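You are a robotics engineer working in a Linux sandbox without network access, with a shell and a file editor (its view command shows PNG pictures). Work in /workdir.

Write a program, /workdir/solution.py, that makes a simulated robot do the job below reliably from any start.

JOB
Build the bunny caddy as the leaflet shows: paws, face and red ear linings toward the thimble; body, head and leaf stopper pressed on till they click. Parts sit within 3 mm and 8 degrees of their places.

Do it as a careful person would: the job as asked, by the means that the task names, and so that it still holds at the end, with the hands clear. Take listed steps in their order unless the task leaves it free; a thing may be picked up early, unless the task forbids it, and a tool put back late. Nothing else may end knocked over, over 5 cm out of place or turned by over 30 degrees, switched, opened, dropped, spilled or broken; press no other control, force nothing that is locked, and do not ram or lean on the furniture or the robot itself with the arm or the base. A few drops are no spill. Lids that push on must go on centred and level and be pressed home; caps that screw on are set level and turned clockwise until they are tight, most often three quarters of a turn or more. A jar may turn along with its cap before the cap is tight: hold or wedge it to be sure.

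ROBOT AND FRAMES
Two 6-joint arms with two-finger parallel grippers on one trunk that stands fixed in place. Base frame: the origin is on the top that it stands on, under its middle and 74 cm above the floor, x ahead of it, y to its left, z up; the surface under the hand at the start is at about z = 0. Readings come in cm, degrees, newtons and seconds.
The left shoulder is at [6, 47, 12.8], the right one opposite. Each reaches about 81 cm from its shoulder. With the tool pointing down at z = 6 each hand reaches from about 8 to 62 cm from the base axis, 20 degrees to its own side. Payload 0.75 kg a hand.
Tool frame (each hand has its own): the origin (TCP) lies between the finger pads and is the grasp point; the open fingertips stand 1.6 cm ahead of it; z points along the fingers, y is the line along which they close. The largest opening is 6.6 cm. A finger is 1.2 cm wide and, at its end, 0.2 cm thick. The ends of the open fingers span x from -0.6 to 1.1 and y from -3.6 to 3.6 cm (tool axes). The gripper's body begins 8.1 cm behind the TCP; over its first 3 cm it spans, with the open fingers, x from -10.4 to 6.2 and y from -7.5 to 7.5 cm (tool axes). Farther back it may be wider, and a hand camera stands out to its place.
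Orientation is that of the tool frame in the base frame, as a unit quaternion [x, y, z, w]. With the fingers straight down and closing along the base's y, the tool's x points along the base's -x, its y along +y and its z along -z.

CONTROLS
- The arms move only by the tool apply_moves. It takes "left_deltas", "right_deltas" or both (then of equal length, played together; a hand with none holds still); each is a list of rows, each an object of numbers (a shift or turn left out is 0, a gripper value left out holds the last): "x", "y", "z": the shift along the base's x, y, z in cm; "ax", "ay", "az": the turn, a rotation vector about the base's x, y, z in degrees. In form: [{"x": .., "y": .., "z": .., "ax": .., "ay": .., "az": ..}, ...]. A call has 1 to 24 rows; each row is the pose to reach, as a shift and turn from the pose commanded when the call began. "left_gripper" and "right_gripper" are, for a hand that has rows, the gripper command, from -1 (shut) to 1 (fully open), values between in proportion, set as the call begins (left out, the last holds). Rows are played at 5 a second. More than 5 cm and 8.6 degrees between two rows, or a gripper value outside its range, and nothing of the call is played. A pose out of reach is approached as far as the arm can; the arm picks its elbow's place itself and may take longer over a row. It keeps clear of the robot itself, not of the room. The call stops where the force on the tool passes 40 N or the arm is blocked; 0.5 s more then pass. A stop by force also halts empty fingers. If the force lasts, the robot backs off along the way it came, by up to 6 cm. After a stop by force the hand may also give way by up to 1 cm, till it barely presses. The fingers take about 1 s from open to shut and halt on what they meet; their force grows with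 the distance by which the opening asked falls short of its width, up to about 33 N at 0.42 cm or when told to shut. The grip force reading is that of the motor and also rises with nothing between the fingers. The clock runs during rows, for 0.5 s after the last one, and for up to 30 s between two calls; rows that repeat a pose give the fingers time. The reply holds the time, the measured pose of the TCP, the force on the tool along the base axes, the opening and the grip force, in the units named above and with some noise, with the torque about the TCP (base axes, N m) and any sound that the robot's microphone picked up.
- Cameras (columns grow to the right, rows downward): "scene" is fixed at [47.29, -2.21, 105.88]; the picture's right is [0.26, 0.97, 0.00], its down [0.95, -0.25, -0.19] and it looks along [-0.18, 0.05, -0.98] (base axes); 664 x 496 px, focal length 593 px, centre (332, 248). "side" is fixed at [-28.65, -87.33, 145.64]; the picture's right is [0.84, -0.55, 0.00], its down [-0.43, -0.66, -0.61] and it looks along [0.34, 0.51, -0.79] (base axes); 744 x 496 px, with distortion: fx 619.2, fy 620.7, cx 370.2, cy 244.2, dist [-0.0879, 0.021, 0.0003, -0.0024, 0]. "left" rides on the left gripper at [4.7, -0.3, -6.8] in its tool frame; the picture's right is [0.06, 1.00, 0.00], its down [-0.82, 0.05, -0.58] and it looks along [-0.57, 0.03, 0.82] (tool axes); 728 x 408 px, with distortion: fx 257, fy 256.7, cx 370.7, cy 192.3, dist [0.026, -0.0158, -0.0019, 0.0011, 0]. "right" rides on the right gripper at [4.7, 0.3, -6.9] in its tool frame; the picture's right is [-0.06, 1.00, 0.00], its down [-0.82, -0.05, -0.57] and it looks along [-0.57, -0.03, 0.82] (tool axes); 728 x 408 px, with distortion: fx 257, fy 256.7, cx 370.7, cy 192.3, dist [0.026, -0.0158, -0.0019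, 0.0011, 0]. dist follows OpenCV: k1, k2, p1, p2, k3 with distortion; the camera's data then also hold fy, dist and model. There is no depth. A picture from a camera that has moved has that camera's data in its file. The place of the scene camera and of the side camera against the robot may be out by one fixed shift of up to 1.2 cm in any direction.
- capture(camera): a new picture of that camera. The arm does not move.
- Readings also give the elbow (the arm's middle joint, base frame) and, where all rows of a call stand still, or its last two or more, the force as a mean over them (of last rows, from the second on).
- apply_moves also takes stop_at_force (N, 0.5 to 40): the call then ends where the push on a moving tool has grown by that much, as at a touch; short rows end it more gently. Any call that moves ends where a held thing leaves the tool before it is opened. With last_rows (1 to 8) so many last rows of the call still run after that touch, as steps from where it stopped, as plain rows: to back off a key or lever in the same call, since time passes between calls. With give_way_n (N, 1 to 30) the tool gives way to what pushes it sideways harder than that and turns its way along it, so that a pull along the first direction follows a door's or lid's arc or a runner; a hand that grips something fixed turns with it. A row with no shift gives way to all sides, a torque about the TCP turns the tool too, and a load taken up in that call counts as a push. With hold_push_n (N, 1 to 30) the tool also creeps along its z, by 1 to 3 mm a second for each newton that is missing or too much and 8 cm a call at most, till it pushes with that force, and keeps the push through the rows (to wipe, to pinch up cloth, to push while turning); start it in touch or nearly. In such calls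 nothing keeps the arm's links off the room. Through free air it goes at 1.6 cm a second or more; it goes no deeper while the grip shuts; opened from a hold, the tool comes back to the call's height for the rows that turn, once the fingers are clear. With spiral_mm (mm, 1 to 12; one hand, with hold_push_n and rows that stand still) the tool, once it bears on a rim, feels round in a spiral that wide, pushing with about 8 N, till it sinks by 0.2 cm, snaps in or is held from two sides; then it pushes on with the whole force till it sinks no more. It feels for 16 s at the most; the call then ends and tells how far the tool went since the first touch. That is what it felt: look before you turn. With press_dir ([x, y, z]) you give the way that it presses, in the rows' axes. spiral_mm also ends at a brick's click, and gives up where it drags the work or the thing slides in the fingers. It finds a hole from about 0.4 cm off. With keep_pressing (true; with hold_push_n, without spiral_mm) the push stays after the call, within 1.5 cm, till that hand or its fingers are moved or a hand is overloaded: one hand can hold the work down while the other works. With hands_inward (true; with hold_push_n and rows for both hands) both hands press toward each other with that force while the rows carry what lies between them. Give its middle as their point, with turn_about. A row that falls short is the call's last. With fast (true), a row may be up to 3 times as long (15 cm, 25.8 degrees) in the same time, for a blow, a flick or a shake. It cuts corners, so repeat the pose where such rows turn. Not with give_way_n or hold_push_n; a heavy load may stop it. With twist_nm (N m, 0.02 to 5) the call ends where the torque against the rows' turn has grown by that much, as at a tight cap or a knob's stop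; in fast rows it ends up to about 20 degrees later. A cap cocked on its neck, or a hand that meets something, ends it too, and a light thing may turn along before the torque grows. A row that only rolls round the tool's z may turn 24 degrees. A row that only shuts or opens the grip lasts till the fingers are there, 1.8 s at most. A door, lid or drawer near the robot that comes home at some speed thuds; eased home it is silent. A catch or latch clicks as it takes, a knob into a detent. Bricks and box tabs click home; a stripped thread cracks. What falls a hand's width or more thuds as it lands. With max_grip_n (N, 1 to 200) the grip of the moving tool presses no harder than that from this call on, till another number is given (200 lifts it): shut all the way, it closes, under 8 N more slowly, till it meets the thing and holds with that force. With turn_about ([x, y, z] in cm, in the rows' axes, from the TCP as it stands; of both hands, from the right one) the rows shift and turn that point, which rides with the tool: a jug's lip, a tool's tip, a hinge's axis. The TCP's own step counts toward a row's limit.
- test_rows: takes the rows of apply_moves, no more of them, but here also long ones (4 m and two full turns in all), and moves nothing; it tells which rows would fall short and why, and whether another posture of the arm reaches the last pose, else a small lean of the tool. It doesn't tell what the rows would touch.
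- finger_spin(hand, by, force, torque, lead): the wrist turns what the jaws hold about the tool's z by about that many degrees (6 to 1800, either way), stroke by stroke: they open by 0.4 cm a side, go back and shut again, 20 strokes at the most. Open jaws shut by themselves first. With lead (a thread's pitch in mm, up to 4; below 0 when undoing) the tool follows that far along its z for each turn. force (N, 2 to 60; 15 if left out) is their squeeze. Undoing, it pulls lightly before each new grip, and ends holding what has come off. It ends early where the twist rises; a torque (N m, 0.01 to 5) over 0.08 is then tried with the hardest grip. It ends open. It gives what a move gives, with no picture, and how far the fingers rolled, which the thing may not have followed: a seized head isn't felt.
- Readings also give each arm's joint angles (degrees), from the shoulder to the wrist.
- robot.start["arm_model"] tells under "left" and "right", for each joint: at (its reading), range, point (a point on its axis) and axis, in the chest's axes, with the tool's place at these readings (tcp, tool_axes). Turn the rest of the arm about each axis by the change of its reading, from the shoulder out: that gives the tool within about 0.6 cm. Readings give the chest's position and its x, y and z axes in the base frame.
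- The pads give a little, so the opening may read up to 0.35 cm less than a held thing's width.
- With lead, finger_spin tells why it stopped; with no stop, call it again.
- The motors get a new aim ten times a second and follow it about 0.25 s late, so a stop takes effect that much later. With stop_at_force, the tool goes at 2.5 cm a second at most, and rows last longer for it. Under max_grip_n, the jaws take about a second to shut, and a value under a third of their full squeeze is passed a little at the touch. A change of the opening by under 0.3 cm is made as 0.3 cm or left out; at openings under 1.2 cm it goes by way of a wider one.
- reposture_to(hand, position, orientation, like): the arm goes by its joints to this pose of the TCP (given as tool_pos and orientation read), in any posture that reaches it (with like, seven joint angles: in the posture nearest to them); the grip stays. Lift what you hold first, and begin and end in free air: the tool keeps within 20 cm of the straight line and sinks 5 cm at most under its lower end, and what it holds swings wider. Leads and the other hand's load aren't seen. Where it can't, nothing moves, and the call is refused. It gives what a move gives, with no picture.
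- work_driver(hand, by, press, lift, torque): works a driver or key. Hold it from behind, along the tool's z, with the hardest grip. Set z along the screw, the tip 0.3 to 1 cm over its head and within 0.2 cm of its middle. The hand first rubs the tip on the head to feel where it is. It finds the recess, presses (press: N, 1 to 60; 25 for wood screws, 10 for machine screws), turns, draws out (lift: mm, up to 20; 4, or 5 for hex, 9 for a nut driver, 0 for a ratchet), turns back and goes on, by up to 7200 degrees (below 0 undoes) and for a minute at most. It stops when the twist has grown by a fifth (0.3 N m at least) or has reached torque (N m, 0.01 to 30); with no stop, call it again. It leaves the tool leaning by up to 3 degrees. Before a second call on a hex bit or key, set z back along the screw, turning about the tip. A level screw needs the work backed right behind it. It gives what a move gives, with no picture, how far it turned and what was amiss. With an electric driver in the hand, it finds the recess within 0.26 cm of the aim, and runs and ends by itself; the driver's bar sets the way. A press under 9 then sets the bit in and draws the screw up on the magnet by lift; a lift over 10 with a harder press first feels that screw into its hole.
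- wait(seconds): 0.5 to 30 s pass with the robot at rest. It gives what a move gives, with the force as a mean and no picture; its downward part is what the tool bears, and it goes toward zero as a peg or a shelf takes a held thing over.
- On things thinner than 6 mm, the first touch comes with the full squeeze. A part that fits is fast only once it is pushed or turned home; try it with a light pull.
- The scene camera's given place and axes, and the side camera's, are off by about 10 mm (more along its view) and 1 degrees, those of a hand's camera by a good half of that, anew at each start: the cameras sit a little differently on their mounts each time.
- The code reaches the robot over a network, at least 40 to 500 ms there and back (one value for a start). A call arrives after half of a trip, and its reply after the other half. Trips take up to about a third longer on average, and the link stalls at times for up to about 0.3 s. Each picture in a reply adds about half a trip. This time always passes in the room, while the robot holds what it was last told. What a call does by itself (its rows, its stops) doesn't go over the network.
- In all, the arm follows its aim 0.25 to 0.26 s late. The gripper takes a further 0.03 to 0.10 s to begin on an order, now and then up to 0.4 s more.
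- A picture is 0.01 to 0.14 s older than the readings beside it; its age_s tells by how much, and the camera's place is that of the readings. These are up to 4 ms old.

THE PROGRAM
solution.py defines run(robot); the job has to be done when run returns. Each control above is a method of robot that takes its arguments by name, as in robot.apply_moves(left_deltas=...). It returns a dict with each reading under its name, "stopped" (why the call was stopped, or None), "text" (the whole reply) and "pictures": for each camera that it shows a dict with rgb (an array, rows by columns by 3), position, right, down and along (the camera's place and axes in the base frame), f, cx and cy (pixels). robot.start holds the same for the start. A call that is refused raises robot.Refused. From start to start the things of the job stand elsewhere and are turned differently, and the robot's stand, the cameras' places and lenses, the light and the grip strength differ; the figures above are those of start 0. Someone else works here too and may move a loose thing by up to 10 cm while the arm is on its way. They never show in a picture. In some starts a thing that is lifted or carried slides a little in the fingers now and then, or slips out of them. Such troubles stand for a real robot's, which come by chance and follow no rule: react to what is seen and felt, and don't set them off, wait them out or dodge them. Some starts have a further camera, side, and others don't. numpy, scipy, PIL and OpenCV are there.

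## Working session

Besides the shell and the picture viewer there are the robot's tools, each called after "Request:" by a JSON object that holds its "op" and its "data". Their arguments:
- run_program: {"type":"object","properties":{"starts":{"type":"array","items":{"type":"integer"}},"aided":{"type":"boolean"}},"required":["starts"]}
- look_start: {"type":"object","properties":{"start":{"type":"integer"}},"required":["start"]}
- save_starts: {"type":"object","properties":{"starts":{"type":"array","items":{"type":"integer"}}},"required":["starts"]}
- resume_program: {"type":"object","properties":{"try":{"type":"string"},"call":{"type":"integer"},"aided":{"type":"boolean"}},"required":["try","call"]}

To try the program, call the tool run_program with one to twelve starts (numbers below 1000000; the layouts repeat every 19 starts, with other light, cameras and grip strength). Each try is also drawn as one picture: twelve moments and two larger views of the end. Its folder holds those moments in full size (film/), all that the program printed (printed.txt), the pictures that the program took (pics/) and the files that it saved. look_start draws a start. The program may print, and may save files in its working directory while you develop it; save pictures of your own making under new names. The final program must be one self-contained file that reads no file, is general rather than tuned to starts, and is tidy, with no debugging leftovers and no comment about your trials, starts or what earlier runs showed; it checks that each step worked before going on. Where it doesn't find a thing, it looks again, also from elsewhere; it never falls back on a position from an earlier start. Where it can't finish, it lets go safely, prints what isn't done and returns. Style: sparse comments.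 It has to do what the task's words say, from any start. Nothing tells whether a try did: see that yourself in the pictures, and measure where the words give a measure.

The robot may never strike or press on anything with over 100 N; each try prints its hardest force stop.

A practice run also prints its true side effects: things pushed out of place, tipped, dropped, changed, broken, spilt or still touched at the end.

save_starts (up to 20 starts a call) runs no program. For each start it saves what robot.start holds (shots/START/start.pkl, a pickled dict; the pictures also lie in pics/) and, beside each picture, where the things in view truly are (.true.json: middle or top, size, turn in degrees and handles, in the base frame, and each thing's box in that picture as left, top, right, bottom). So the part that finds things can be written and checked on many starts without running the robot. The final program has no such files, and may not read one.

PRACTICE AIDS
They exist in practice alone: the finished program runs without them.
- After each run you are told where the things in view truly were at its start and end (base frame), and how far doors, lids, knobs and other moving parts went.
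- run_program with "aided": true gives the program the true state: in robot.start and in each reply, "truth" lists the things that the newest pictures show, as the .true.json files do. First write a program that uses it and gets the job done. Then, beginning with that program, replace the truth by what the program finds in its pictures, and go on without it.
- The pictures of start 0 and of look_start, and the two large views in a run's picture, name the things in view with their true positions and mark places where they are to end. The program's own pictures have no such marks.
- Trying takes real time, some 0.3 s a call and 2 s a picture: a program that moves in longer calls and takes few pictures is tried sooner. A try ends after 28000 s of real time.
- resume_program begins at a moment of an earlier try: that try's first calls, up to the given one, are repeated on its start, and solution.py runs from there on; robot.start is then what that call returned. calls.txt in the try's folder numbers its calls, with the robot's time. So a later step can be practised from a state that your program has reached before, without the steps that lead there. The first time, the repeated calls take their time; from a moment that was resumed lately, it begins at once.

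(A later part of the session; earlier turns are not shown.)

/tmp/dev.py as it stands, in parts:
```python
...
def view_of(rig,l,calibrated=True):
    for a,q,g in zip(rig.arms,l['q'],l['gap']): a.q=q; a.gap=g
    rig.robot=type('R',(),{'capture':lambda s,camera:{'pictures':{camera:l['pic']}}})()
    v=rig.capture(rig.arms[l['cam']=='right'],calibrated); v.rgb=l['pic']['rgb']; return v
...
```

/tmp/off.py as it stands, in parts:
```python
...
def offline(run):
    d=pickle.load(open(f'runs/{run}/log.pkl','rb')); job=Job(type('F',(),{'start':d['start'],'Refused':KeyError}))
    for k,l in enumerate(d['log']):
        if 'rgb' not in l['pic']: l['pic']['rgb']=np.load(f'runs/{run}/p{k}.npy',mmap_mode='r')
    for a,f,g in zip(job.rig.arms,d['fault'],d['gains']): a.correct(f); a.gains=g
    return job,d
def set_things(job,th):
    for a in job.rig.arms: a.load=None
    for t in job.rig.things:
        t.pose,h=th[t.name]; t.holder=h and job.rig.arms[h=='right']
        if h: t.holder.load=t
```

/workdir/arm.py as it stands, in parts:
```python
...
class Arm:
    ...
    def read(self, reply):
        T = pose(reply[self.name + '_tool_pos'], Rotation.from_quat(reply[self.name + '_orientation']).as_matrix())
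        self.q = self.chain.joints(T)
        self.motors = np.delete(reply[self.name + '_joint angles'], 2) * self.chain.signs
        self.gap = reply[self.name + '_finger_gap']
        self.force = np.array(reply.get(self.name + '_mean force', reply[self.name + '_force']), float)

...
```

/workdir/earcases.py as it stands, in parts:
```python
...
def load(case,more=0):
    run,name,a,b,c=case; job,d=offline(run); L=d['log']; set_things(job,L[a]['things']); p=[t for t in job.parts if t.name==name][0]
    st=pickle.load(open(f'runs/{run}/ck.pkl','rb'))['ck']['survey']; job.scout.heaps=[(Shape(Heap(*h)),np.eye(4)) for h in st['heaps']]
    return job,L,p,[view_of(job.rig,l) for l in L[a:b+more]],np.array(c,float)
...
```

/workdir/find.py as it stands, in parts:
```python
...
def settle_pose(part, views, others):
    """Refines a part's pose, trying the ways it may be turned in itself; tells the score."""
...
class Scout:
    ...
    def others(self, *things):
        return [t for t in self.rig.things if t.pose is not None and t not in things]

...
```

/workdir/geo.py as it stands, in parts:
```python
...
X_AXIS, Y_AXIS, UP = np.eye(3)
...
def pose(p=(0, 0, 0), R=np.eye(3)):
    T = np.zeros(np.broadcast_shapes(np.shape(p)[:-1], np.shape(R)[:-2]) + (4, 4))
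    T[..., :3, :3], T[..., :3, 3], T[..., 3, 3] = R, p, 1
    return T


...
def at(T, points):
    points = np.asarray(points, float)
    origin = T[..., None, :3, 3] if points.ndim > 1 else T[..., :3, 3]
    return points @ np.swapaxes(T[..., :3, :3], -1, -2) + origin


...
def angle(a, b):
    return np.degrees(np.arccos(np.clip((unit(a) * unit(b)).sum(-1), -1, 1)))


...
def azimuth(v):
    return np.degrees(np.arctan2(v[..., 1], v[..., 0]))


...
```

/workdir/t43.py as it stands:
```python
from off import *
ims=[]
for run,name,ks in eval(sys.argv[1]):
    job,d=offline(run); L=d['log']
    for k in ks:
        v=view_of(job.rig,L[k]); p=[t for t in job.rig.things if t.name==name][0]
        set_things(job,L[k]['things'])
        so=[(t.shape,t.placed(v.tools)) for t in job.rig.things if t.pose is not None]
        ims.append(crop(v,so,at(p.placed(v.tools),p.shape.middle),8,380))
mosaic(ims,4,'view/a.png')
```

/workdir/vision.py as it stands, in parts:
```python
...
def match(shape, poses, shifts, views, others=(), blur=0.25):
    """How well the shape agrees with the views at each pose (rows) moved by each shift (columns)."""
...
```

```bash
cd /workdir && cat vision.py off.py
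```

```text
from parts import *


# ---------------------------------------------------------------- pictures

# Log red/green and blue/green of each paint, and their spread in strength and in hue.
PAINTS = {TABLE: (0.09, -0.17, 0.035, 0.03), CREAM: (0.09, -0.175, 0.04, 0.03), MINT: (-0.2, -0.14, 0.04, 0.03),
          WOOD: (0.18, -0.31, 0.065, 0.035), BLUE: (-0.19, 0.17, 0.07, 0.035), WHITE: (0.02, -0.04, 0.05, 0.04),
          PINK: (0.38, 0.055, 0.06, 0.04), ROSE: (0.59, 0.12, 0.09, 0.05), RED: (0.6, 0.1, 0.15, 0.06),
          PURPLE: (0.33, 0.44, 0.12, 0.05), GOLD: (0.28, -1.0, 0.25, 0.09), BRASS: (0.26, -0.87, 0.24, 0.09),
          ORANGE: (0.57, -0.72, 0.15, 0.07), GREEN: (-0.46, -0.42, 0.1, 0.05), BROWN: (0.3, -0.2, 0.07, 0.04),
          FELT: (-0.04, 0.05, 0.04, 0.03)}
CHROMA = np.array([PAINTS.get(paint, (9, 9, 1, 1)) for paint in range(FELT + 1)], 'f4')
HUE = unit(CHROMA[:, :2]).astype('f4')


def likeness(F, paint):
    """How well the colours F (log brightness and chroma) pass for that paint, from 0 to 1."""
    c, hue = CHROMA[paint], HUE[paint]
    u, v = F[..., 1] - c[..., 0], F[..., 2] - c[..., 1]
    d = ((u * hue[..., 0] + v * hue[..., 1]) / c[..., 2]) ** 2 + ((v * hue[..., 0] - u * hue[..., 1]) / c[..., 3]) ** 2
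    return 1 / (1 + (d / 6) ** 2)


def contrast(A, B):
    return np.sqrt((A[..., 0] - B[..., 0]) ** 2 + 6 * ((A[..., 1] - B[..., 1]) ** 2 + (A[..., 2] - B[..., 2]) ** 2))


def agreement(A, B, inner, outer):
    """How well the colours on the two sides of an edge match the paints expected there."""
    darker = np.clip((A[..., 0] - B[..., 0] - 0.15) / 0.25, 0, 1)
    unlike = 1 - np.where(np.isin(inner, (CREAM, WOOD, WHITE)), 0, 0.7) * likeness(B, inner)
    other = np.where(outer == DARK, darker, np.where(outer == NONE, unlike, 0.25 + 0.75 * likeness(B, outer)))
    return likeness(A, inner) * other


class View:
    """A hand camera's picture, with the camera's pose and the robot's own bulk at that moment."""

    def __init__(self, picture, T, gains=1, tools=None, robot=()):
        self.pose = self.reckoned = T
        self.tools = tools
        self.f = np.array([picture['f'], picture.get('fy', picture['f'])])
        self.centre = np.array([picture['cx'], picture['cy']]) - 0.5
        self.dist = np.array(picture.get('dist', np.zeros(5)), float)
        self.size = np.array(picture['rgb'].shape[1::-1])
        r, g, b = cv2.split(cv2.GaussianBlur(picture['rgb'] * np.float32(gains), (0, 0), 0.7) + np.float32(8))
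        self.image = cv2.merge([np.log((r + g + b) / 3), np.log(r / g), np.log(b / g)])
        cells = self.size // 4
        depth = cast_all(robot, self.eye, self.rays(grid(*map(np.arange, cells)) * 4 + 1.5))[0]
        self.blocked = cv2.erode(np.minimum(depth, 1e3).reshape(cells).T.astype('f4'), np.ones((3, 3), 'u1'))

    @property
    def eye(self):
        return self.pose[:3, 3]

    def block_dark(self):
        """Takes all large dark patches for the robot."""
        dark = cv2.resize(self.image[..., 0], self.blocked.shape[::-1], interpolation=cv2.INTER_AREA) < np.log(75)
        dark = cv2.morphologyEx(dark.astype('u1'), cv2.MORPH_OPEN, np.ones((4, 4), 'u1'))
        self.blocked[cv2.dilate(dark, np.ones((5, 5), 'u1')) > 0] = 0

    def pixels(self, X):
        C = (X - self.eye) @ self.pose[:3, :3]
        x, y = (np.clip(C[..., i] / np.maximum(C[..., 2], 1e-3), -1.7, 1.7) for i in (0, 1))
        r = x * x + y * y
        k1, k2, p1, p2, k3 = self.dist
        g = 1 + r * (k1 + r * (k2 + r * k3))
        return np.stack([x * g + 2 * p1 * x * y + p2 * (r + 2 * x * x),
                         y * g + p1 * (r + 2 * y * y) + 2 * p2 * x * y], -1) * self.f + self.centre

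    def rays(self, uv):
        K = np.array([[self.f[0], 0, self.centre[0]], [0, self.f[1], self.centre[1]], [0, 0, 1]])
        flat = cv2.undistortPoints(np.asarray(uv, float).reshape(-1, 1, 2), K, self.dist).reshape(-1, 2)
        return unit(np.c_[flat, np.ones(len(flat))]) @ self.pose[:3, :3].T

    def shows(self, X, uv=None):
        uv = self.pixels(X) if uv is None else uv
        inside = ((uv > 4) & (uv < self.size - 5)).all(-1) & ((X - self.eye) @ self.pose[:3, 2] > 1)
        cell = (np.where(inside[..., None], uv, 0) // 4).astype(int)
        return inside & (self.blocked[cell[..., 1], cell[..., 0]] > norm(X - self.eye))

    def colours(self, uv):
        flat = uv.reshape(-1, 2).astype('f4')
        padded = np.pad(flat, ((0, 1024 - len(flat) % 1024), (0, 0))).reshape(-1, 1024, 2)
        F = cv2.remap(self.image, padded, None, cv2.INTER_LINEAR, borderMode=cv2.BORDER_REPLICATE)
        return F.reshape(-1, 3)[:len(flat)].reshape(*uv.shape[:-1], 3)


def white_balance(view):
    """Gains that give the commonest colour on the table's plane the table's own."""
    X = grid(np.arange(0, 45, 0.5), np.arange(-45, 45, 0.5), [0])
    F = view.colours(view.pixels(X[view.shows(X)]))
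    chroma = F[F[:, 0] > np.log(90), 1:] - CHROMA[TABLE, :2]
    cast = np.zeros(2)
    for width in (0.2, 0.12, 0.06, 0.04):
        near = norm(chroma - cast) < width
        if near.any():
            cast = np.median(chroma[near], 0)
    return np.exp(-1.05 * np.array([cast[0], 0, cast[1]]))


class Edges:
    """The edges of a shape that a view should show: points, pixels, normals and the paints beside them."""

    def __init__(self, view, shape, T, others=(), most=None):
        eye = view.eye
        P, ways = shape.lines(at(inv(T), eye))
        self.index = np.flatnonzero(np.isfinite(P[:, 0]))
        X = at(T, P[self.index])
        shown = view.shows(X)
        self.index, X = self.index[shown], X[shown]
        ways, depth, D = unit(ways[self.index] @ T[:3, :3].T), norm(X - eye), unit(X - eye)
        aside = unit(np.cross(D, ways))
        rays = unit(np.vstack([D - aside * 1.3 / view.f[0], D + aside * 1.3 / view.f[0]]))
        (ta, tb), (pa, pb), (na, nb) = (np.split(a, 2) for a in cast_all([(shape, T), *others], eye, rays))
        with np.errstate(invalid='ignore'):
            step = np.abs(ta - tb) > 0.8
            keep = np.abs(np.minimum(ta, tb) - depth) < np.maximum(0.9, 0.2 * np.sqrt(depth))
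        keep &= np.maximum(ta, tb) > depth - 0.25
        keep &= (pa != pb) | step | ((na * nb).sum(1) < 0.6)
        swap = (pa <= DARK) | ((pb > DARK) & (tb < ta))
        keep &= np.where(swap, pb, pa) > DARK
        keep = np.flatnonzero(keep)
        if most and len(keep) > most:
            keep = keep[np.linspace(0, len(keep) - 1, most).astype(int)]
        self.index, self.points, self.depth = self.index[keep], X[keep], depth[keep]
        self.inner, self.outer = np.where(swap, pb, pa)[keep], np.where(swap, pa, pb)[keep]
        self.crease = ((pa == pb) & ~step)[keep]
        self.pixels = view.pixels(self.points)
        along = view.pixels(self.points + 0.01 * ways[keep]) - self.pixels
        out = view.pixels(self.points + 0.01 * np.where(swap[:, None], -aside, aside)[keep]) - self.pixels
        normal = unit(along[:, ::-1] * [-1, 1])
        self.normal = normal * np.sign((out * normal).sum(1))[:, None]

    def seek(self, view, reach):
        """How far along its normal each edge is found, and how surely."""
        s = np.arange(-reach - 2.5, reach + 2.6, 0.5)
        line = self.pixels[:, None] + s[:, None] * self.normal[:, None]
        along = 1.2 * self.normal[:, None, ::-1] * [-1, 1]
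        F = (view.colours(line - along) + view.colours(line) + view.colours(line + along)) / 3
        match = agreement(F[:, :-10], F[:, 10:], self.inner[:, None], self.outer[:, None])
        strength = np.clip((contrast(F[:, 3:-7], F[:, 7:-3]) - 0.03) / 0.1, 0, 1)
        linear = np.exp(F[..., :1]) * np.concatenate([np.ones_like(F[..., :1]), F[..., 1:]], -1)
        slope = contrast(linear[:, 3:-5], linear[:, 5:-3])
        before, here, after = slope[:, :-2], slope[:, 1:-1], slope[:, 2:]
        sure = match * strength * ((here >= before) & (here >= after))
        s = s[5:-5]
        i, n = (sure * here ** 0.3 * np.exp(-0.6 * (s / reach) ** 2)).argmax(1), np.arange(len(F))
        a, b, c = before[n, i], here[n, i], after[n, i]
        return s[i] + np.clip(0.25 * (a - c) / np.minimum(a - 2 * b + c, -1e-6), -0.25, 0.25), sure[n, i]


class Fit:
    """Moves things, and with sway the cameras too, till their edges lie on those in the views.

    give maps each thing to how far it may shift (cm) and turn (degrees) along its own axes, or along the
    tool's while it is held. score tells what share of a thing's edges was found, count how many there were.
    """

    def __init__(self, give, views, others=(), reaches=(5, 3, 2), sway=(0.04, 0.12)):
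        things = list(give)
        first = {thing: thing.pose for thing in things}
        axes = [np.kron(np.eye(2), t.pose[:3, :3].T if t.holder else np.eye(3)) / give[t] for t in things]
        stiffness = block_diag(*(A @ A.T for A in axes), *[np.diag(np.repeat(sway, 3) ** -2.0)] * len(views))
        for reach in reaches:
            blocks = [block for k, view in enumerate(views)
                      for block in self.measure(things, len(things) + k, view, others, reach)]
            pull = stiffness @ np.concatenate(
                [offset(self.about(t, inv(t.pose) @ first[t]), np.eye(4)) for t in things]
                + [offset(view.reckoned, view.pose) for view in views])
            step = np.zeros(len(pull))
            for k in range(4):
                H, g = stiffness.copy(), pull.copy()
                for _, columns, J, found, sure, worth in blocks:
                    width = max(0.7, reach / (1.5 + k))
                    w = 2 * sure * worth / (1 + ((found - J @ step[columns]) / width) ** 2) ** 2
                    H[np.ix_(columns, columns)] += J.T @ (J * w[:, None])
                    g[columns] += J.T @ (w * found)
                step = np.linalg.solve(H, g)
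            moves = step.reshape(-1, 6)
            for thing, move in zip(things, moves):
                thing.pose = thing.pose @ self.about(thing, nudged(np.eye(4), move), -1)
            for view, move in zip(views, moves[len(things):]):
                view.pose = nudged(view.pose, move)
        hits, self.count = dict.fromkeys(things, 0.0), dict.fromkeys(things, 0.0)
        for thing, columns, J, found, sure, worth in blocks:
            hits[thing] += (worth * sure * np.exp(-0.5 * (found - J @ step[columns]) ** 2)).sum()
            self.count[thing] += worth.sum()
        self.score = {thing: hits[thing] / (self.count[thing] + 3) for thing in things}

    @staticmethod
    def about(thing, T, sign=1):
        middle = pose(sign * thing.shape.middle)
        return inv(middle) @ T @ middle

    @staticmethod
    def measure(things, slot, view, others, reach):
        solids = [(thing.shape, thing.placed(view.tools)) for thing in (*things, *others)]
        for k, thing in enumerate(things):
            shape, T = solids[k]
            edges = Edges(view, shape, T, solids[:k] + solids[k + 1:])
            if len(edges.points) < 4:
                continue
            X = edges.points
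            rate = np.stack([((view.pixels(X + 1e-3 * a) - edges.pixels) * edges.normal).sum(1) * 1e3
                             for a in np.eye(3)], 1)
            J = np.c_[rate @ T[:3, :3], np.radians(np.cross(X - at(T, shape.middle), rate)) @ T[:3, :3],
                      -rate, -np.radians(np.cross(X - view.eye, rate))]
            worth = np.minimum(1, 15 / edges.depth) * np.where(edges.crease, 0.4, 1)
            yield (thing, np.r_[6 * k:6 * k + 6, 6 * slot:6 * slot + 6], J, *edges.seek(view, reach), worth)


def match(shape, poses, shifts, views, others=(), blur=0.25):
    """How well the shape agrees with the views at each pose (rows) moved by each shift (columns)."""
    total, count = np.zeros((len(poses), len(shifts))), np.full((len(poses), 1), 10.0)
    for i, T in enumerate(poses):
        middle = at(T, shape.middle)
        for view in views:
            edges = Edges(view, shape, T, others, most=90)
            if len(edges.points) < 4:
                continue
            uv = edges.pixels + (view.pixels(middle + shifts) - view.pixels(middle))[:, None]
            aside = edges.normal * np.maximum(1.5, blur * view.f[0] / edges.depth)[:, None]
            A, B = view.colours(uv - aside), view.colours(uv + aside)
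            worth = np.where(edges.crease, 0.3, 1)
            total[i] += (agreement(A, B, edges.inner, edges.outer) * np.clip(contrast(A, B) / 0.2, 0, 1)) @ worth
            count[i] += worth.sum()
    return total / count
from dev import *
from devrun import *
import find
TN={'body':'bunny body','collar':'bunny collar','head':'bunny head','thimble':'thimble','spool':'wooden spool','pincushion':'pincushion','carrot':'carrot needle tube','leaf stopper':'leaf stopper','left ear':'wooden ear','right ear':'wooden ear','base':'caddy base'}
def offline(run):
    d=pickle.load(open(f'runs/{run}/log.pkl','rb')); job=Job(type('F',(),{'start':d['start'],'Refused':KeyError}))
    for k,l in enumerate(d['log']):
        if 'rgb' not in l['pic']: l['pic']['rgb']=np.load(f'runs/{run}/p{k}.npy',mmap_mode='r')
    for a,f,g in zip(job.rig.arms,d['fault'],d['gains']): a.correct(f); a.gains=g
    return job,d
def set_things(job,th):
    for a in job.rig.arms: a.load=None
    for t in job.rig.things:
        t.pose,h=th[t.name]; t.holder=h and job.rig.arms[h=='right']
        if h: t.holder.load=t
```

```bash
cd /workdir && grep -v " servo" runs/029_start75/dev.txt | cut -c1-200 | awk '$1>370 && $1<440'; OMP_NUM_THREADS=1 python3 t43.py "[('029_start74','head',[62,63,65,66,67,68,74,75,90,91,110,111])]"
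```

```text
 378 p71    push z/Fz 0/8 -4/4 -5/1 -6/1 -7/3 -5/7 -5/8 -6/12 -11/12 -12/16 -13/12 -13/16 -14/18 -50/24 moved [-0.05 -0.11 -0.5 ] [ 0.7  0.2 -0.1] ['snap']
 382 p73    measure 2 [0.71 0.78 0.  ] n [ 87 168   0] d [-0.07  0.05  0.11  0.88  1.15 -1.  ] 
 382 p73  inspect head (array([0.08, 0.11, 1.45, 1.01]), True) True ([32.9, 0.7, 11.8], -96.0, 2)
 382 p73  [head] t 892 cpu 89
 393 p75    confirm 2 0.63 [ 0.23  0.06 -0.01  0.03  0.   -0.09] at [41.4 35.   4.4] tilt 0 ([41.3, 35.4, 4.4], -74.0, 0)
 402 p75  pick right ear True left seat score -1.3 tilts 48 32 h 4.6 cost 0.16 w 0.6 gap 0.49
 405 p76    regard 1 True 0.37 n 39 d [-0.22  0.03  0.1  -0.14 -1.94 -0.17]
 418 p79    measure 3 [0.52 0.74 0.68] n [266 344 281] d [ 0.23  0.   -0.14  0.13  1.61 -0.37] 
 430 p79    sink mouth 1.25 -> -0.05 rot [-0.7 -1.3  0.6] h/side/Fz 219/34/2 194/23/4 141/7/4 124/10/4 113/13/3 104/9/4 79/7/4 23/12/4 1/18/4 -5/21/8 -5/22/8 -5/23/7 []
 435 p81    measure 2 [0.42 0.7  0.63] n [326 294 175] d [-0.25  0.02 -0.05 -0.32  3.08 -1.21] 
 435 p81  inspect right ear (array([ 0.08, -0.04,  5.06,  2.16]), True) False ([32.5, -1.3, 16.1], -96.0, 20)
 435 p81  [right ear] t 968 cpu 91
 435 p81  advance TROUBLE no grip was found for the left ear
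```

View /workdir/view/a.png

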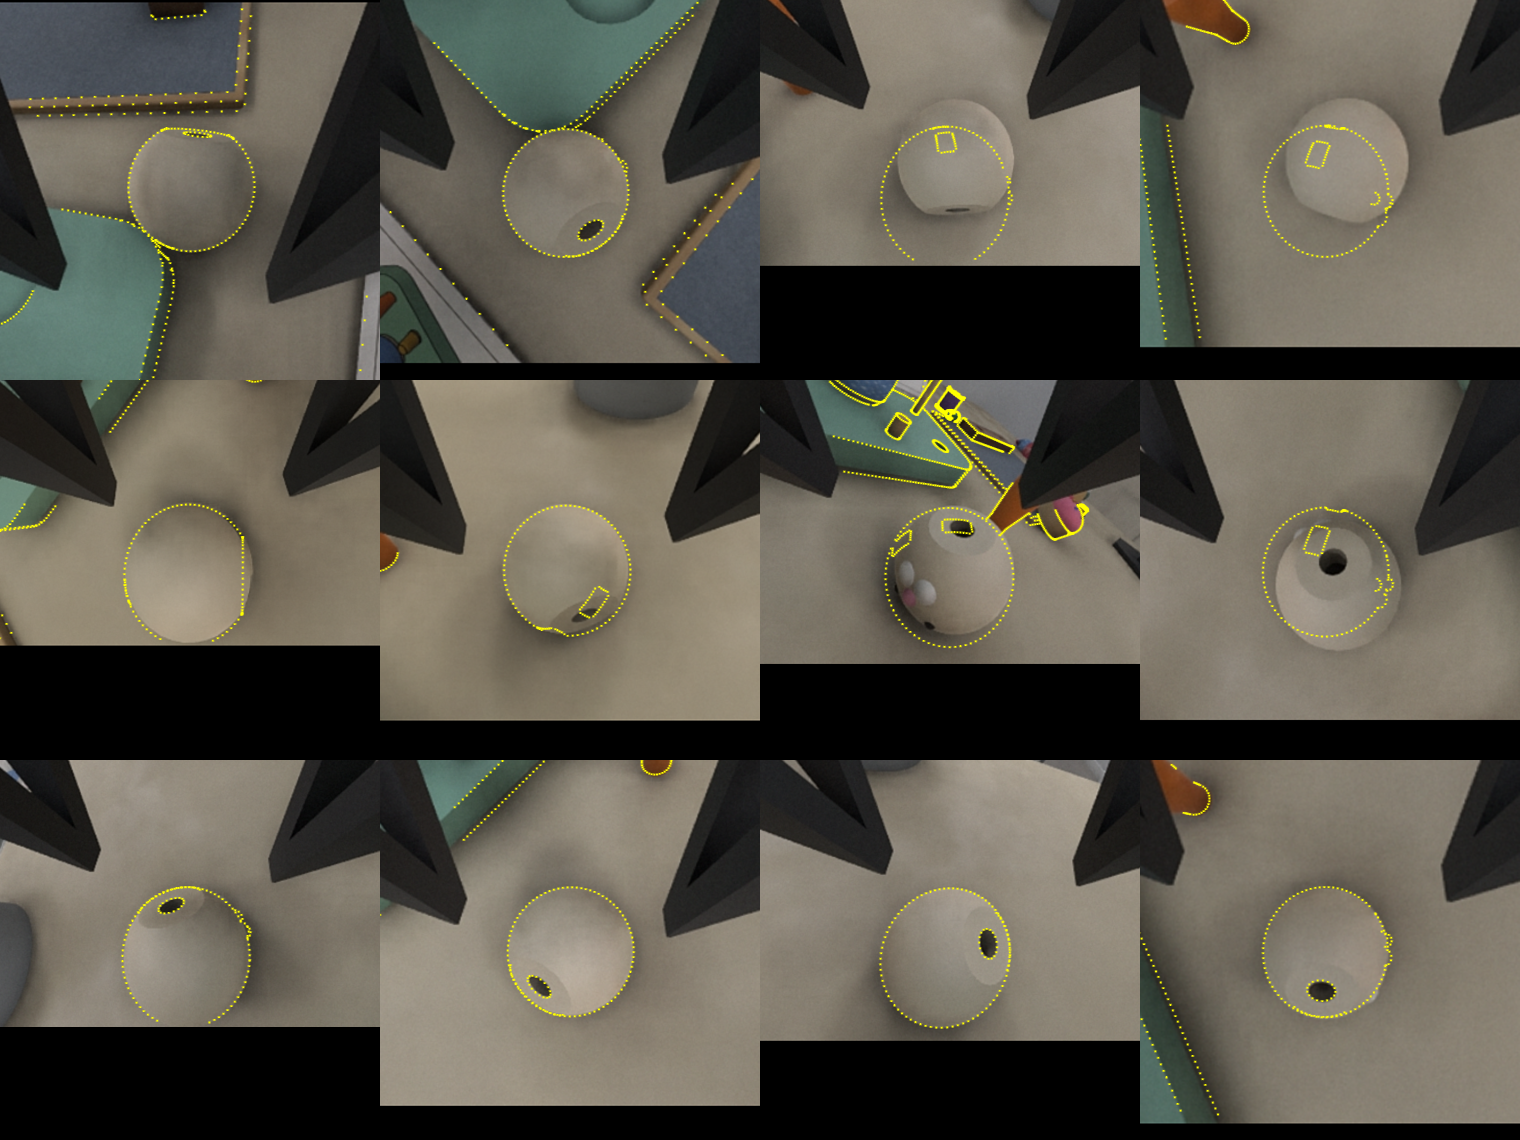

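```bash
cd /workdir && for d in runs/0{1[5-9],2}*; do [ -f $d/dev.txt ] || continue; if grep -qE "put_down head|FOUND head|pick head False" $d/dev.txt; then echo "== $d"; grep -E "pick head|put_down head|FOUND head|FAILED head|\[head\]" -B1 $d/dev.txt | grep -E "confirm|pick head|put_down head|FOUND head|FAILED head|\[head\]" | sed -E 's/confirm ([0-9]) ([0-9.]+) \[[^]]*\]/confirm \1 \2/' | cut -c1-125 | head -14; fi; done 2>/dev/null | head -150
```

```text
== runs/017_start3
 283 p72  FOUND head [16.8  1.6  2.2] tilt 20 ([17.3, 2.2, 2.4], -35.0, 0)
 291 p74    confirm 2 0.65 at [17.   2.1  2.2] tilt 0 ([17.3, 2.2, 2.4], -35.0, 0)
 291 p74  pick head False left seat score -0.8 tilts 30 12 h 2.2 cost 0.16 w 5.2 gap 6.55
 298 p76    confirm 2 0.63 at [17.   2.1  2.1] tilt 0 ([17.3, 2.2, 2.4], -35.0, 0)
 305 p76  pick head True left seat score -0.4 tilts 12 12 h 2.2 cost 0.16 w 5.2 gap 4.91
 394 p86  [head] t 725 cpu 44
== runs/018_start7
 293 p62  FOUND head [43.9 21.3  3.1] tilt 0 ([43.9, 20.9, 3.2], 134.0, 0)
 300 p64    confirm 2 0.75 at [43.9 21.3  3. ] tilt 0 ([43.9, 20.9, 3.2], 134.0, 0)
 308 p64  pick head True left seat score -0.4 tilts 12 12 h 2.2 cost 0.16 w 5.2 gap 4.98
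 364 p72  [head] t 895 cpu 70
== runs/018_start9
 196 p50  FOUND head [48.8 33.4  2. ] tilt 0 ([49.1, 33.2, 2.4], -86.0, 0)
 202 p52    confirm 2 0.80 at [48.5 33.4  2.1] tilt 0 ([49.1, 33.2, 2.4], -86.0, 0)
 202 p52  pick head False left seat score -0.3 tilts 0 0 h 2.2 cost 0.16 w 5.2 gap 6.59
 209 p54    confirm 2 0.85 at [48.6 33.3  2.1] tilt 0 ([49.1, 33.2, 2.4], -86.0, 0)
 216 p54  pick head True left seat score -0.3 tilts 0 0 h 2.2 cost 0.16 w 5.2 gap 4.83
 266 p62  [head] t 650 cpu 68
== runs/019_start16
 269 p56  FOUND head [16.2 33.7  2.3] tilt 0 ([16.1, 33.7, 2.4], -71.0, 0)
 313 p63  FOUND head [16.2 33.7  2.2] tilt 0 ([16.1, 33.7, 2.4], -71.0, 0)
 353 p70  FOUND head [16.2 33.7  2.3] tilt 0 ([16.1, 33.7, 2.4], -71.0, 0)
 394 p77  FOUND head [16.2 33.7  2.2] tilt 0 ([16.1, 33.7, 2.4], -71.0, 0)
== runs/019_start17
 240 p50    confirm 2 0.85 at [41.5 16.2  2.3] tilt 130 ([42.3, 15.8, 2.2], -18.0, 131)
 240 p50  pick head False left REST score -2.0 tilts 10 62 h 2.2 cost 0.16 w 5.2 gap 6.55
 257 p55  FOUND head [41.3 16.2  2.4] tilt 130 ([42.3, 15.8, 2.2], -18.0, 131)
 263 p57    confirm 2 0.86 at [41.4 16.2  2.4] tilt 130 ([42.3, 15.8, 2.2], -18.0, 131)
 273 p57  pick head True left REST score -2.3 tilts 24 50 h 2.2 cost 0.16 w 5.2 gap 4.87
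 288 p58  put_down head [18.4  6.4  2.7]
 294 p60    confirm 2 0.67 at [18.9  5.8  2.4] tilt 69 ([19.7, 5.5, 2.5], -23.0, 70)
 294 p60  pick head False left seat score -1.5 tilts 26 36 h 2.2 cost 0.16 w 5.2 gap 6.47
 301 p62    confirm 2 0.58 at [18.9  5.8  2.3] tilt 71 ([19.7, 5.5, 2.5], -23.0, 70)
 310 p62  pick head True left REST score -1.0 tilts 33 36 h 2.2 cost 0.16 w 5.2 gap 4.96
 327 p63  put_down head [18.5  6.3  2.3]
 334 p65    confirm 2 0.78 at [18.5  6.3  2.2] tilt 0 ([19.4, 6.2, 2.4], -44.0, 0)
 346 p65  pick head True left seat score -0.3 tilts 1 0 h 2.2 cost 0.16 w 5.2 gap 4.78
 426 p76  [head] t 1067 cpu 106
== runs/019_start21
 209 p49    confirm 2 0.89 at [38.  41.2  3. ] tilt 0 ([38.3, 41.2, 3.2], -2.0, 0)
 209 p49  pick head False left seat score -0.4 tilts 12 12 h 2.2 cost 0.16 w 5.2 gap 6.59
 217 p51    confirm 2 0.61 at [38.  41.2  3.1] tilt 0 ([38.3, 41.2, 3.2], -2.0, 0)
 224 p51  pick head True left seat score -0.4 tilts 12 12 h 2.2 cost 0.16 w 5.2 gap 4.98
 286 p59  [head] t 687 cpu 47
== runs/019_start27
 240 p51    confirm 2 0.77 at [40.6 21.   2.2] tilt 0 ([41.5, 21.0, 2.4], -9.0, 0)
 240 p51  pick head False left seat score -0.3 tilts 0 0 h 2.2 cost 0.16 w 5.2 gap 6.55
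 247 p53    confirm 2 0.76 at [40.6 21.   2.3] tilt 0 ([41.5, 21.0, 2.4], -9.0, 0)
 257 p53  pick head True left seat score -0.3 tilts 0 0 h 2.2 cost 0.16 w 5.2 gap 4.96
 312 p61  [head] t 789 cpu 91
== runs/019_start32
 262 p54  FOUND head [24.9  5.3  2.3] tilt 0 ([24.6, 5.2, 2.4], 109.0, 0)
 269 p56    confirm 2 0.57 at [24.9  5.3  2.3] tilt 0 ([24.6, 5.2, 2.4], 109.0, 0)
 282 p56  pick head True left seat score -0.3 tilts 0 0 h 2.2 cost 0.16 w 5.2 gap 4.91
 336 p64  [head] t 847 cpu 94
== runs/020_start16
 242 p54    confirm 2 0.67 at [15.9 33.1  2.3] tilt 0 ([15.8, 33.2, 2.4], -70.0, 0)
 247 p54  pick head True left REST score -0.6 tilts 12 12 h 2.2 cost 0.16 w 5.2 gap 4.98
 264 p55  put_down head [27.1 12.3  3. ]
 270 p57    confirm 2 0.74 at [27.1 12.3  3.1] tilt 0 ([26.9, 12.4, 3.2], 1.0, 0)
 277 p57  pick head True left seat score -0.9 tilts 24 24 h 2.2 cost 0.16 w 5.2 gap 4.98
 355 p68  [head] t 868 cpu 50
== runs/020_start25
 240 p55  FOUND head [54.1 25.9  2.2] tilt 0 ([54.0, 26.1, 2.4], -62.0, 0)
 247 p57    confirm 2 0.81 at [54.1 25.9  2.3] tilt 0 ([54.0, 26.1, 2.4], -62.0, 0)
 257 p57  pick head True left seat score -0.7 tilts 0 0 h 2.2 cost 0.16 w 5.2 gap 4.97
 310 p65  [head] t 719 cpu 50
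== runs/020_start36
 264 p55    confirm 2 0.41 at [41.3 16.1  2.5] tilt 130 ([42.3, 15.7, 2.2], -16.0, 131)
 264 p55  pick head False left seat score -2.4 tilts 35 35 h 2.2 cost 0.16 w 5.2 gap 6.6
 272 p57    confirm 2 0.37 at [41.4 16.1  2.3] tilt 117 ([42.3, 15.7, 2.2], -16.0, 131)
 272 p57  pick head False left REST score -2.0 tilts 23 50 h 2.2 cost 0.16 w 5.2 gap 6.6
 278 p59    confirm 2 0.61 at [41.3 16.1  2.4] tilt 130 ([42.3, 15.7, 2.2], -16.0, 131)
 278 p59  pick head False left REST score -2.0 tilts 39 39 h 2.2 cost 0.16 w 5.2 gap 6.6
 285 p61    confirm 2 0.90 at [41.3 16.1  2.4] tilt 130 ([42.3, 15.7, 2.2], -16.0, 131)
 292 p61  pick head True left REST score -2.2 tilts 30 50 h 2.2 cost 0.16 w 5.2 gap 4.81
 310 p62  put_down head [18.5  6.4  2.6]
 316 p64    confirm 2 0.70 at [18.9  5.9  2.4] tilt 70 ([19.8, 5.5, 2.5], -28.0, 70)
 316 p64  pick head False left seat score -1.4 tilts 27 35 h 2.2 cost 0.16 w 5.2 gap 6.4
 322 p66    confirm 2 0.75 at [18.9  5.9  2.4] tilt 70 ([19.8, 5.5, 2.5], -28.0, 70)
 331 p66  pick head True left seat score -1.7 tilts 23 48 h 2.2 cost 0.16 w 5.2 gap 4.88
 394 p74  [head] t 951 cpu 79
== runs/020_start40
 251 p57    confirm 2 0.87 at [38.  41.2  3. ] tilt 0 ([38.3, 41.2, 3.2], -2.0, 0)
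 251 p57  pick head False left seat score -0.4 tilts 12 12 h 2.2 cost 0.16 w 5.2 gap 6.58
 258 p59    confirm 2 0.69 at [38.  41.2  3.1] tilt 0 ([38.3, 41.2, 3.2], -2.0, 0)
 266 p59  pick head True left seat score -0.4 tilts 12 12 h 2.2 cost 0.16 w 5.2 gap 4.84
 317 p71    confirm 2 0.85 at [33.4  0.3 12.3] tilt 8 ([33.6, 0.2, 12.5], -109.0, 8)
 328 p71  pick head True right seat score -1.0 tilts 17 12 h 2.2 cost 0.16 w 5.2 gap 4.84
 433 p89  [head] t 1042 cpu 62
== runs/022_start47
 210 p50    confirm 2 0.63 at [48.6 33.4  2.2] tilt 0 ([49.1, 33.2, 2.4], -86.0, 0)
 210 p50  pick head False left seat score -0.3 tilts 0 0 h 2.2 cost 0.16 w 5.2 gap 6.6
 216 p52    confirm 2 0.64 at [48.6 33.4  2.3] tilt 0 ([49.1, 33.2, 2.4], -86.0, 0)
 223 p52  pick head True left seat score -0.3 tilts 0 0 h 2.2 cost 0.16 w 5.2 gap 4.86
 280 p60  [head] t 647 cpu 55
== runs/022_start50
 339 p69    confirm 2 0.60 at [37.4 35.1  2.2] tilt 0 ([37.7, 35.0, 2.4], -161.0, 0)
 345 p69  pick head True left seat score -1.1 tilts 36 36 h 2.2 cost 0.16 w 5.2 gap 4.8
 475 p86  put_down head [17.   0.   2.2]
 484 p88    confirm 2 0.75 at [17.1  0.   2.2] tilt 0 ([17.5, -0.1, 2.4], -178.0, 0)
 494 p88  pick head True right seat score -0.3 tilts 1 0 h 2.2 cost 0.16 w 5.2 gap 4.98
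 568 p99  [head] t 1343 cpu 105
== runs/023_start49
 251 p62    confirm 2 0.72 at [15.1 14.3  2.3] tilt 0 ([14.9, 14.2, 2.4], 147.0, 0)
 251 p62  pick head False left seat score -0.4 tilts 12 12 h 2.2 cost 0.16 w 5.2 gap 6.61
 258 p64    confirm 2 0.62 at [15.1 14.3  2.2] tilt 0 ([14.9, 14.2, 2.4], 147.0, 0)
 267 p64  pick head True left seat score -0.4 tilts 12 12 h 2.2 cost 0.16 w 5.2 gap 4.96
 300 p70  [head] t 691 cpu 60
== runs/023_start54
 302 p62    confirm 2 0.75 at [16.  33.1  2.3] tilt 0 ([15.8, 33.2, 2.4], -70.0, 0)
 307 p62  pick head True left REST score -0.5 tilts 12 12 h 2.2 cost 0.16 w 5.2 gap 4.98
 326 p63  put_down head [27.  12.5  2.9]
 333 p65    confirm 2 0.90 at [26.9 12.4  3. ] tilt 0 ([26.8, 12.5, 3.2], -134.0, 0)
 343 p65  pick head True right seat score -1.1 tilts 34 36 h 2.2 cost 0.16 w 5.2 gap 4.86
 379 p71  [head] t 813 cpu 75
== runs/023_start55
 435 p100   confirm 2 0.83 at [41.5 16.2  2.3] tilt 130 ([42.3, 15.8, 2.2], -17.0, 131)
 446 p100 pick head True left REST score -1.9 tilts 13 62 h 2.2 cost 0.16 w 5.2 gap 4.77
 467 p101 put_down head [18.7  6.4  2.5]
 476 p103   confirm 2 0.33 at [19.1  5.   2.4] tilt 109 ([20.1, 4.7, 2.4], 25.0, 94)
 476 p103 pick head False right seat score -1.5 tilts 27 36 h 2.2 cost 0.16 w 5.2 gap 6.59
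 484 p105   confirm 2 0.52 at [19.2  5.   2.4] tilt 0 ([20.1, 4.7, 2.4], 25.0, 94)
 484 p105 pick head False left REST score -2.8 tilts 61 48 h 2.2 cost 0.16 w 5.2 gap 6.34
 492 p107   confirm 2 0.35 at [19.1  5.1  2.3] tilt 81 ([20.1, 4.7, 2.4], 25.0, 94)
 492 p107 pick head False left seat score -0.4 tilts 12 12 h 2.2 cost 0.16 w 5.2 gap 6.34
 499 p109   confirm 2 0.53 at [19.1  5.   2.4] tilt 0 ([20.1, 4.7, 2.4], 25.0, 94)
 499 p109 pick head False left seat score -2.7 tilts 59 24 h 2.2 cost 0.16 w 5.2 gap 6.34
 506 p111   confirm 2 0.37 at [19.1  5.1  2.4] tilt 80 ([20.1, 4.7, 2.4], 25.0, 94)
 506 p111 pick head False left seat score -0.4 tilts 12 12 h 2.2 cost 0.16 w 5.2 gap 6.34
 513 p113   confirm 2 0.52 at [19.2  5.   2.4] tilt 0 ([20.1, 4.7, 2.4], 25.0, 94)
== runs/023_start56
 256 p54    confirm 2 0.68 at [25.  37.1  3.1] tilt 0 ([24.8, 37.4, 3.2], 36.0, 0)
 261 p54  pick head True left seat score -0.6 tilts 12 12 h 2.2 cost 0.16 w 5.2 gap 4.92
 281 p59  FOUND head [27.2 28.2  3.1] tilt 63 ([27.0, 28.2, 3.0], -37.0, 131)
 289 p61    confirm 2 0.49 at [27.2 28.2  3.2] tilt 137 ([27.0, 28.2, 3.0], -37.0, 131)
 289 p61  pick head False left seat score -1.1 tilts 27 36 h 2.2 cost 0.16 w 5.2 gap 6.55
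 295 p63    confirm 2 0.83 at [27.2 28.2  3.1] tilt 131 ([27.0, 28.2, 3.0], -37.0, 131)
 295 p63  pick head False left REST score -1.6 tilts 30 50 h 2.2 cost 0.16 w 5.2 gap 6.55
 301 p65    confirm 2 0.89 at [27.2 28.2  3.2] tilt 130 ([27.0, 28.2, 3.0], -37.0, 131)
 311 p65  pick head True left REST score -1.5 tilts 31 50 h 2.2 cost 0.16 w 5.2 gap 4.83
 334 p66  put_down head [16.   4.9  2.6]
 342 p68    confirm 2 0.49 at [16.6  5.   2.4] tilt 69 ([16.8, 5.0, 2.5], 50.0, 70)
 342 p68  pick head False right seat score -1.3 tilts 29 36 h 2.2 cost 0.16 w 5.2 gap 6.6
 350 p70    confirm 2 0.58 at [16.6  5.   2.3] tilt 70 ([16.8, 5.0, 2.5], 50.0, 70)
 359 p70  pick head True right seat score -1.5 tilts 34 36 h 2.2 cost 0.16 w 5.2 gap 4.9
== runs/024_start56
 331 p82    confirm 2 0.69 at [25.  37.1  3.1] tilt 0 ([24.8, 37.4, 3.2], 36.0, 0)
 341 p82  pick head True left seat score -0.6 tilts 12 12 h 2.2 cost 0.16 w 5.2 gap 4.92
```

```bash
cd /workdir && cat > t48.py <<'EOF'
from off import *
import glob
for f in sorted(glob.glob('runs/0[12]*/log.pkl')):
    run=f.split('/')[1]
    try: d=pickle.load(open(f,'rb'))
    except Exception as e: continue
    seen=set()
    for k,l in enumerate(d['log']):
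        t=[t for t in l.get('truth') or [] if t['name']=='bunny head']
        th=l.get('things')
        if not t or not th or th['head'][0] is None or th['head'][1] or t[0]['tilt']<30 or t[0]['centre'][2]>4: continue
        T=th['head'][0]
        if abs(angle(T[:3,2],UP)-t[0]['tilt'])>5: continue
        key=(t[0]['tilt'],tuple((T[2,:3]*5).round()))
        if key in seen: continue
        seen.add(key); print(run,k,t[0]['tilt'],t[0]['yaw'],t[0]['centre'],'down in head',-T[2,:3],'az x',azimuth(T[:3,0]).round(),'c',at(T,[0,0,2.2]).round(1))
        last=t[0]
print(last)
EOF
OMP_NUM_THREADS=1 python3 t48.py 2>&1 | cut -c1-220 | tail -40
```

```text
019_start17 26 131 -16.0 [42.3, 15.7, 2.2] down in head [-0.73 -0.21  0.64] az x -73.0 c [41.5 16.1  2.4]
019_start17 53 131 -18.0 [42.3, 15.8, 2.2] down in head [ 0.77 -0.1   0.63] az x 69.0 c [41.5 16.1  2.3]
019_start17 55 131 -18.0 [42.3, 15.8, 2.2] down in head [ 0.76 -0.04  0.65] az x 78.0 c [41.4 16.2  2.5]
019_start17 60 70 -23.0 [19.7, 5.5, 2.5] down in head [-0.03 -0.93 -0.36] az x -22.0 c [18.9  5.8  2.5]
020_start36 55 131 -16.0 [42.3, 15.7, 2.2] down in head [0.71 0.3  0.64] az x 99.0 c [41.4 16.1  2.4]
020_start36 59 131 -16.0 [42.3, 15.7, 2.2] down in head [ 0.6  -0.49  0.64] az x 33.0 c [41.4 16.   2.4]
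020_start36 64 70 -28.0 [19.8, 5.5, 2.5] down in head [ 0.54 -0.77 -0.34] az x -28.0 c [19.   5.9  2.4]
023_start55 28 131 -16.0 [42.3, 15.7, 2.2] down in head [-0.7  -0.33  0.64] az x -61.0 c [41.4 16.1  2.4]
023_start55 121 94 25.0 [20.1, 4.7, 2.4] down in head [-0.58 -0.81  0.06] az x 26.0 c [19.1  5.   2.4]
023_start56 63 131 -37.0 [27.0, 28.2, 3.0] down in head [-0.59 -0.48  0.65] az x -62.0 c [27.1 28.2  3.2]
023_start56 68 70 50.0 [16.8, 5.0, 2.5] down in head [-0.54 -0.76 -0.36] az x 52.0 c [16.5  5.   2.5]
024_start56 101 117 177.0 [8.3, -7.0, 2.4] down in head [ 0.85 -0.25  0.46] az x 178.0 c [ 7.9 -7.1  2.6]
024_start56 115 70 -140.0 [15.6, 5.7, 2.5] down in head [ 0.89 -0.3  -0.34] az x -141.0 c [15.7  5.6  2.5]
029_start74 28 131 -16.0 [42.3, 15.7, 2.2] down in head [-0.07 -0.76  0.64] az x -10.0 c [41.4 16.1  2.4]
029_start74 60 131 -16.0 [42.3, 15.7, 2.2] down in head [ 0.71 -0.32  0.63] az x 48.0 c [41.4 16.   2.4]
029_start74 62 131 -16.0 [42.3, 15.7, 2.2] down in head [ 0.69 -0.34  0.64] az x 46.0 c [41.4 16.   2.4]
029_start74 80 152 3.0 [19.7, 5.5, 2.2] down in head [-0.45 -0.17  0.87] az x -99.0 c [18.8  5.7  2.3]
029_start74 88 131 3.0 [18.5, 6.4, 2.2] down in head [ 0.42 -0.64  0.64] az x 36.0 c [17.6  6.7  2.4]
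029_start74 90 131 3.0 [18.5, 6.4, 2.2] down in head [-0.66 -0.38  0.65] az x -36.0 c [17.5  6.7  2.5]
029_start74 96 131 3.0 [18.5, 6.4, 2.2] down in head [-0.39 -0.65  0.64] az x -8.0 c [17.5  6.7  2.4]
029_start74 98 131 3.0 [18.5, 6.4, 2.2] down in head [-0.51 -0.56  0.65] az x -17.0 c [17.5  6.7  2.4]
029_start74 100 131 3.0 [18.5, 6.4, 2.2] down in head [-0.25 -0.71  0.65] az x 0.0 c [17.5  6.7  2.4]
029_start74 108 152 5.0 [19.7, 5.4, 2.2] down in head [0.49 0.06 0.87] az x 67.0 c [18.8  5.7  2.4]
{'name': 'bunny head', 'centre': [19.7, 5.4, 2.2], 'size': [5.1, 4.9, 4.8], 'yaw': 5.0, 'tilt': 152, 'foot_top_z': [-1.6, 6.0]}
```

```bash
cd /workdir && cat > t49.py <<'EOF'
# head pose from the two views before each pick, from a neutral prior
from off import *
import re,glob
cases=[]
for f in sorted(glob.glob('runs/0[12]*/dev.txt')):
    run=f.split('/')[1]; L=open(f).read().split('\n')
    if int(run[:3])<19: continue
    for a,b in zip(L,L[1:]):
        pass
    conf=None
    for line in L:
        m=re.match(r' *\d+ p(\d+) +confirm \d+ .*at \[(.*?)\] tilt \d+ \(\[.*\], (\S+), (\d+)\)',line)
        if m: conf=m
        if re.match(r' *\d+ p\d+ +pick head',line) and conf: cases.append((run,int(conf[1]),np.array(conf[2].split(),float),float(conf[3]),int(conf[4]))); conf=None
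up=[c for c in cases if c[4]<20 and c[2][2]<5]; cases=[c for c in cases if c[4]>=20]+up[::int(sys.argv[1])]
cur=None; bad=0; n=0; t0=time.time()
for run,p,c,yaw,tilt in cases:
    if run!=cur:
        try: job,d=offline(run); cur=run
        except Exception as e: continue
    part=job.parts[2]
    try: views=[view_of(job.rig,l) for l in d['log'][p-2:p]]
    except Exception as e: continue
    set_things(job,d['log'][p-1]['things'])
    part.pose=pose(c-[0,0,2.4]); s=settle_pose(part,views,job.scout.others(part))
    t=angle(part.pose[:3,2],UP); dy=(azimuth(part.pose[:3,0])-yaw+180)%360-180
    wrong=abs(t-tilt)>12 or (tilt<20 and abs(dy)>10); bad+=wrong; n+=1
    if tilt>=20 or wrong: print(f'{run} p{p} true {tilt} got {t:.0f} dyaw {dy:.0f} s {s:.2f}','WRONG'*int(wrong),flush=True)
print('wrong',bad,'of',n,'time',round(time.time()-t0))
EOF
OMP_NUM_THREADS=1 python3 t49.py 3 2>&1 | tail -60
```

```text
019_start17 p50 true 131 got 130 dyaw -14 s 0.75 
019_start17 p57 true 131 got 131 dyaw -84 s 0.69 
019_start17 p60 true 70 got 69 dyaw 1 s 0.55 
019_start17 p62 true 70 got 71 dyaw -9 s 0.42 
020_start36 p55 true 131 got 131 dyaw -68 s 0.53 
020_start36 p57 true 131 got 116 dyaw 43 s 0.55 WRONG
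020_start36 p59 true 131 got 130 dyaw -104 s 0.46 
020_start36 p61 true 131 got 130 dyaw -85 s 0.55 
020_start36 p64 true 70 got 70 dyaw 0 s 0.59 
020_start36 p66 true 70 got 74 dyaw 9 s 0.39 
023_start55 p100 true 131 got 130 dyaw 72 s 0.69 
023_start55 p103 true 94 got 109 dyaw 172 s 0.35 WRONG
023_start55 p105 true 94 got 110 dyaw -102 s 0.36 WRONG
023_start55 p107 true 94 got 81 dyaw -163 s 0.41 WRONG
023_start55 p109 true 94 got 105 dyaw -102 s 0.37 
023_start55 p111 true 94 got 81 dyaw -163 s 0.42 WRONG
023_start55 p113 true 94 got 105 dyaw -137 s 0.36 
023_start55 p115 true 94 got 66 dyaw -154 s 0.36 WRONG
023_start55 p117 true 94 got 105 dyaw -149 s 0.36 
023_start55 p119 true 94 got 87 dyaw 4 s 0.34 
023_start55 p121 true 94 got 93 dyaw 1 s 0.44 
023_start55 p123 true 94 got 93 dyaw 2 s 0.49 
023_start56 p61 true 131 got 137 dyaw 140 s 0.62 
023_start56 p63 true 131 got 131 dyaw -85 s 0.65 
023_start56 p65 true 131 got 130 dyaw -93 s 0.77 
023_start56 p68 true 70 got 68 dyaw 3 s 0.47 
023_start56 p70 true 70 got 70 dyaw -1 s 0.61 
024_start56 p105 true 117 got 68 dyaw -165 s 0.45 WRONG
024_start56 p115 true 70 got 70 dyaw -1 s 0.71 
024_start56 p117 true 70 got 70 dyaw -1 s 0.65 
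029_start74 p64 true 131 got 130 dyaw 86 s 0.79 
029_start74 p67 true 94 got 74 dyaw 163 s 0.54 WRONG
029_start74 p69 true 94 got 93 dyaw 1 s 0.57 
029_start74 p76 true 152 got 161 dyaw 177 s 0.56 
029_start74 p84 true 152 got 152 dyaw 24 s 0.60 
029_start74 p92 true 131 got 130 dyaw -46 s 0.74 
029_start74 p94 true 131 got 130 dyaw 52 s 0.55 
029_start74 p96 true 131 got 129 dyaw -14 s 0.55 
029_start74 p98 true 131 got 131 dyaw 55 s 0.61 
029_start74 p100 true 131 got 130 dyaw -114 s 0.58 
029_start74 p102 true 131 got 45 dyaw 147 s 0.54 WRONG
029_start74 p104 true 131 got 130 dyaw -1 s 0.60 
029_start74 p112 true 152 got 150 dyaw -111 s 0.67 
029_start74 p114 true 152 got 161 dyaw 8 s 0.52 
wrong 9 of 64 time 17
```

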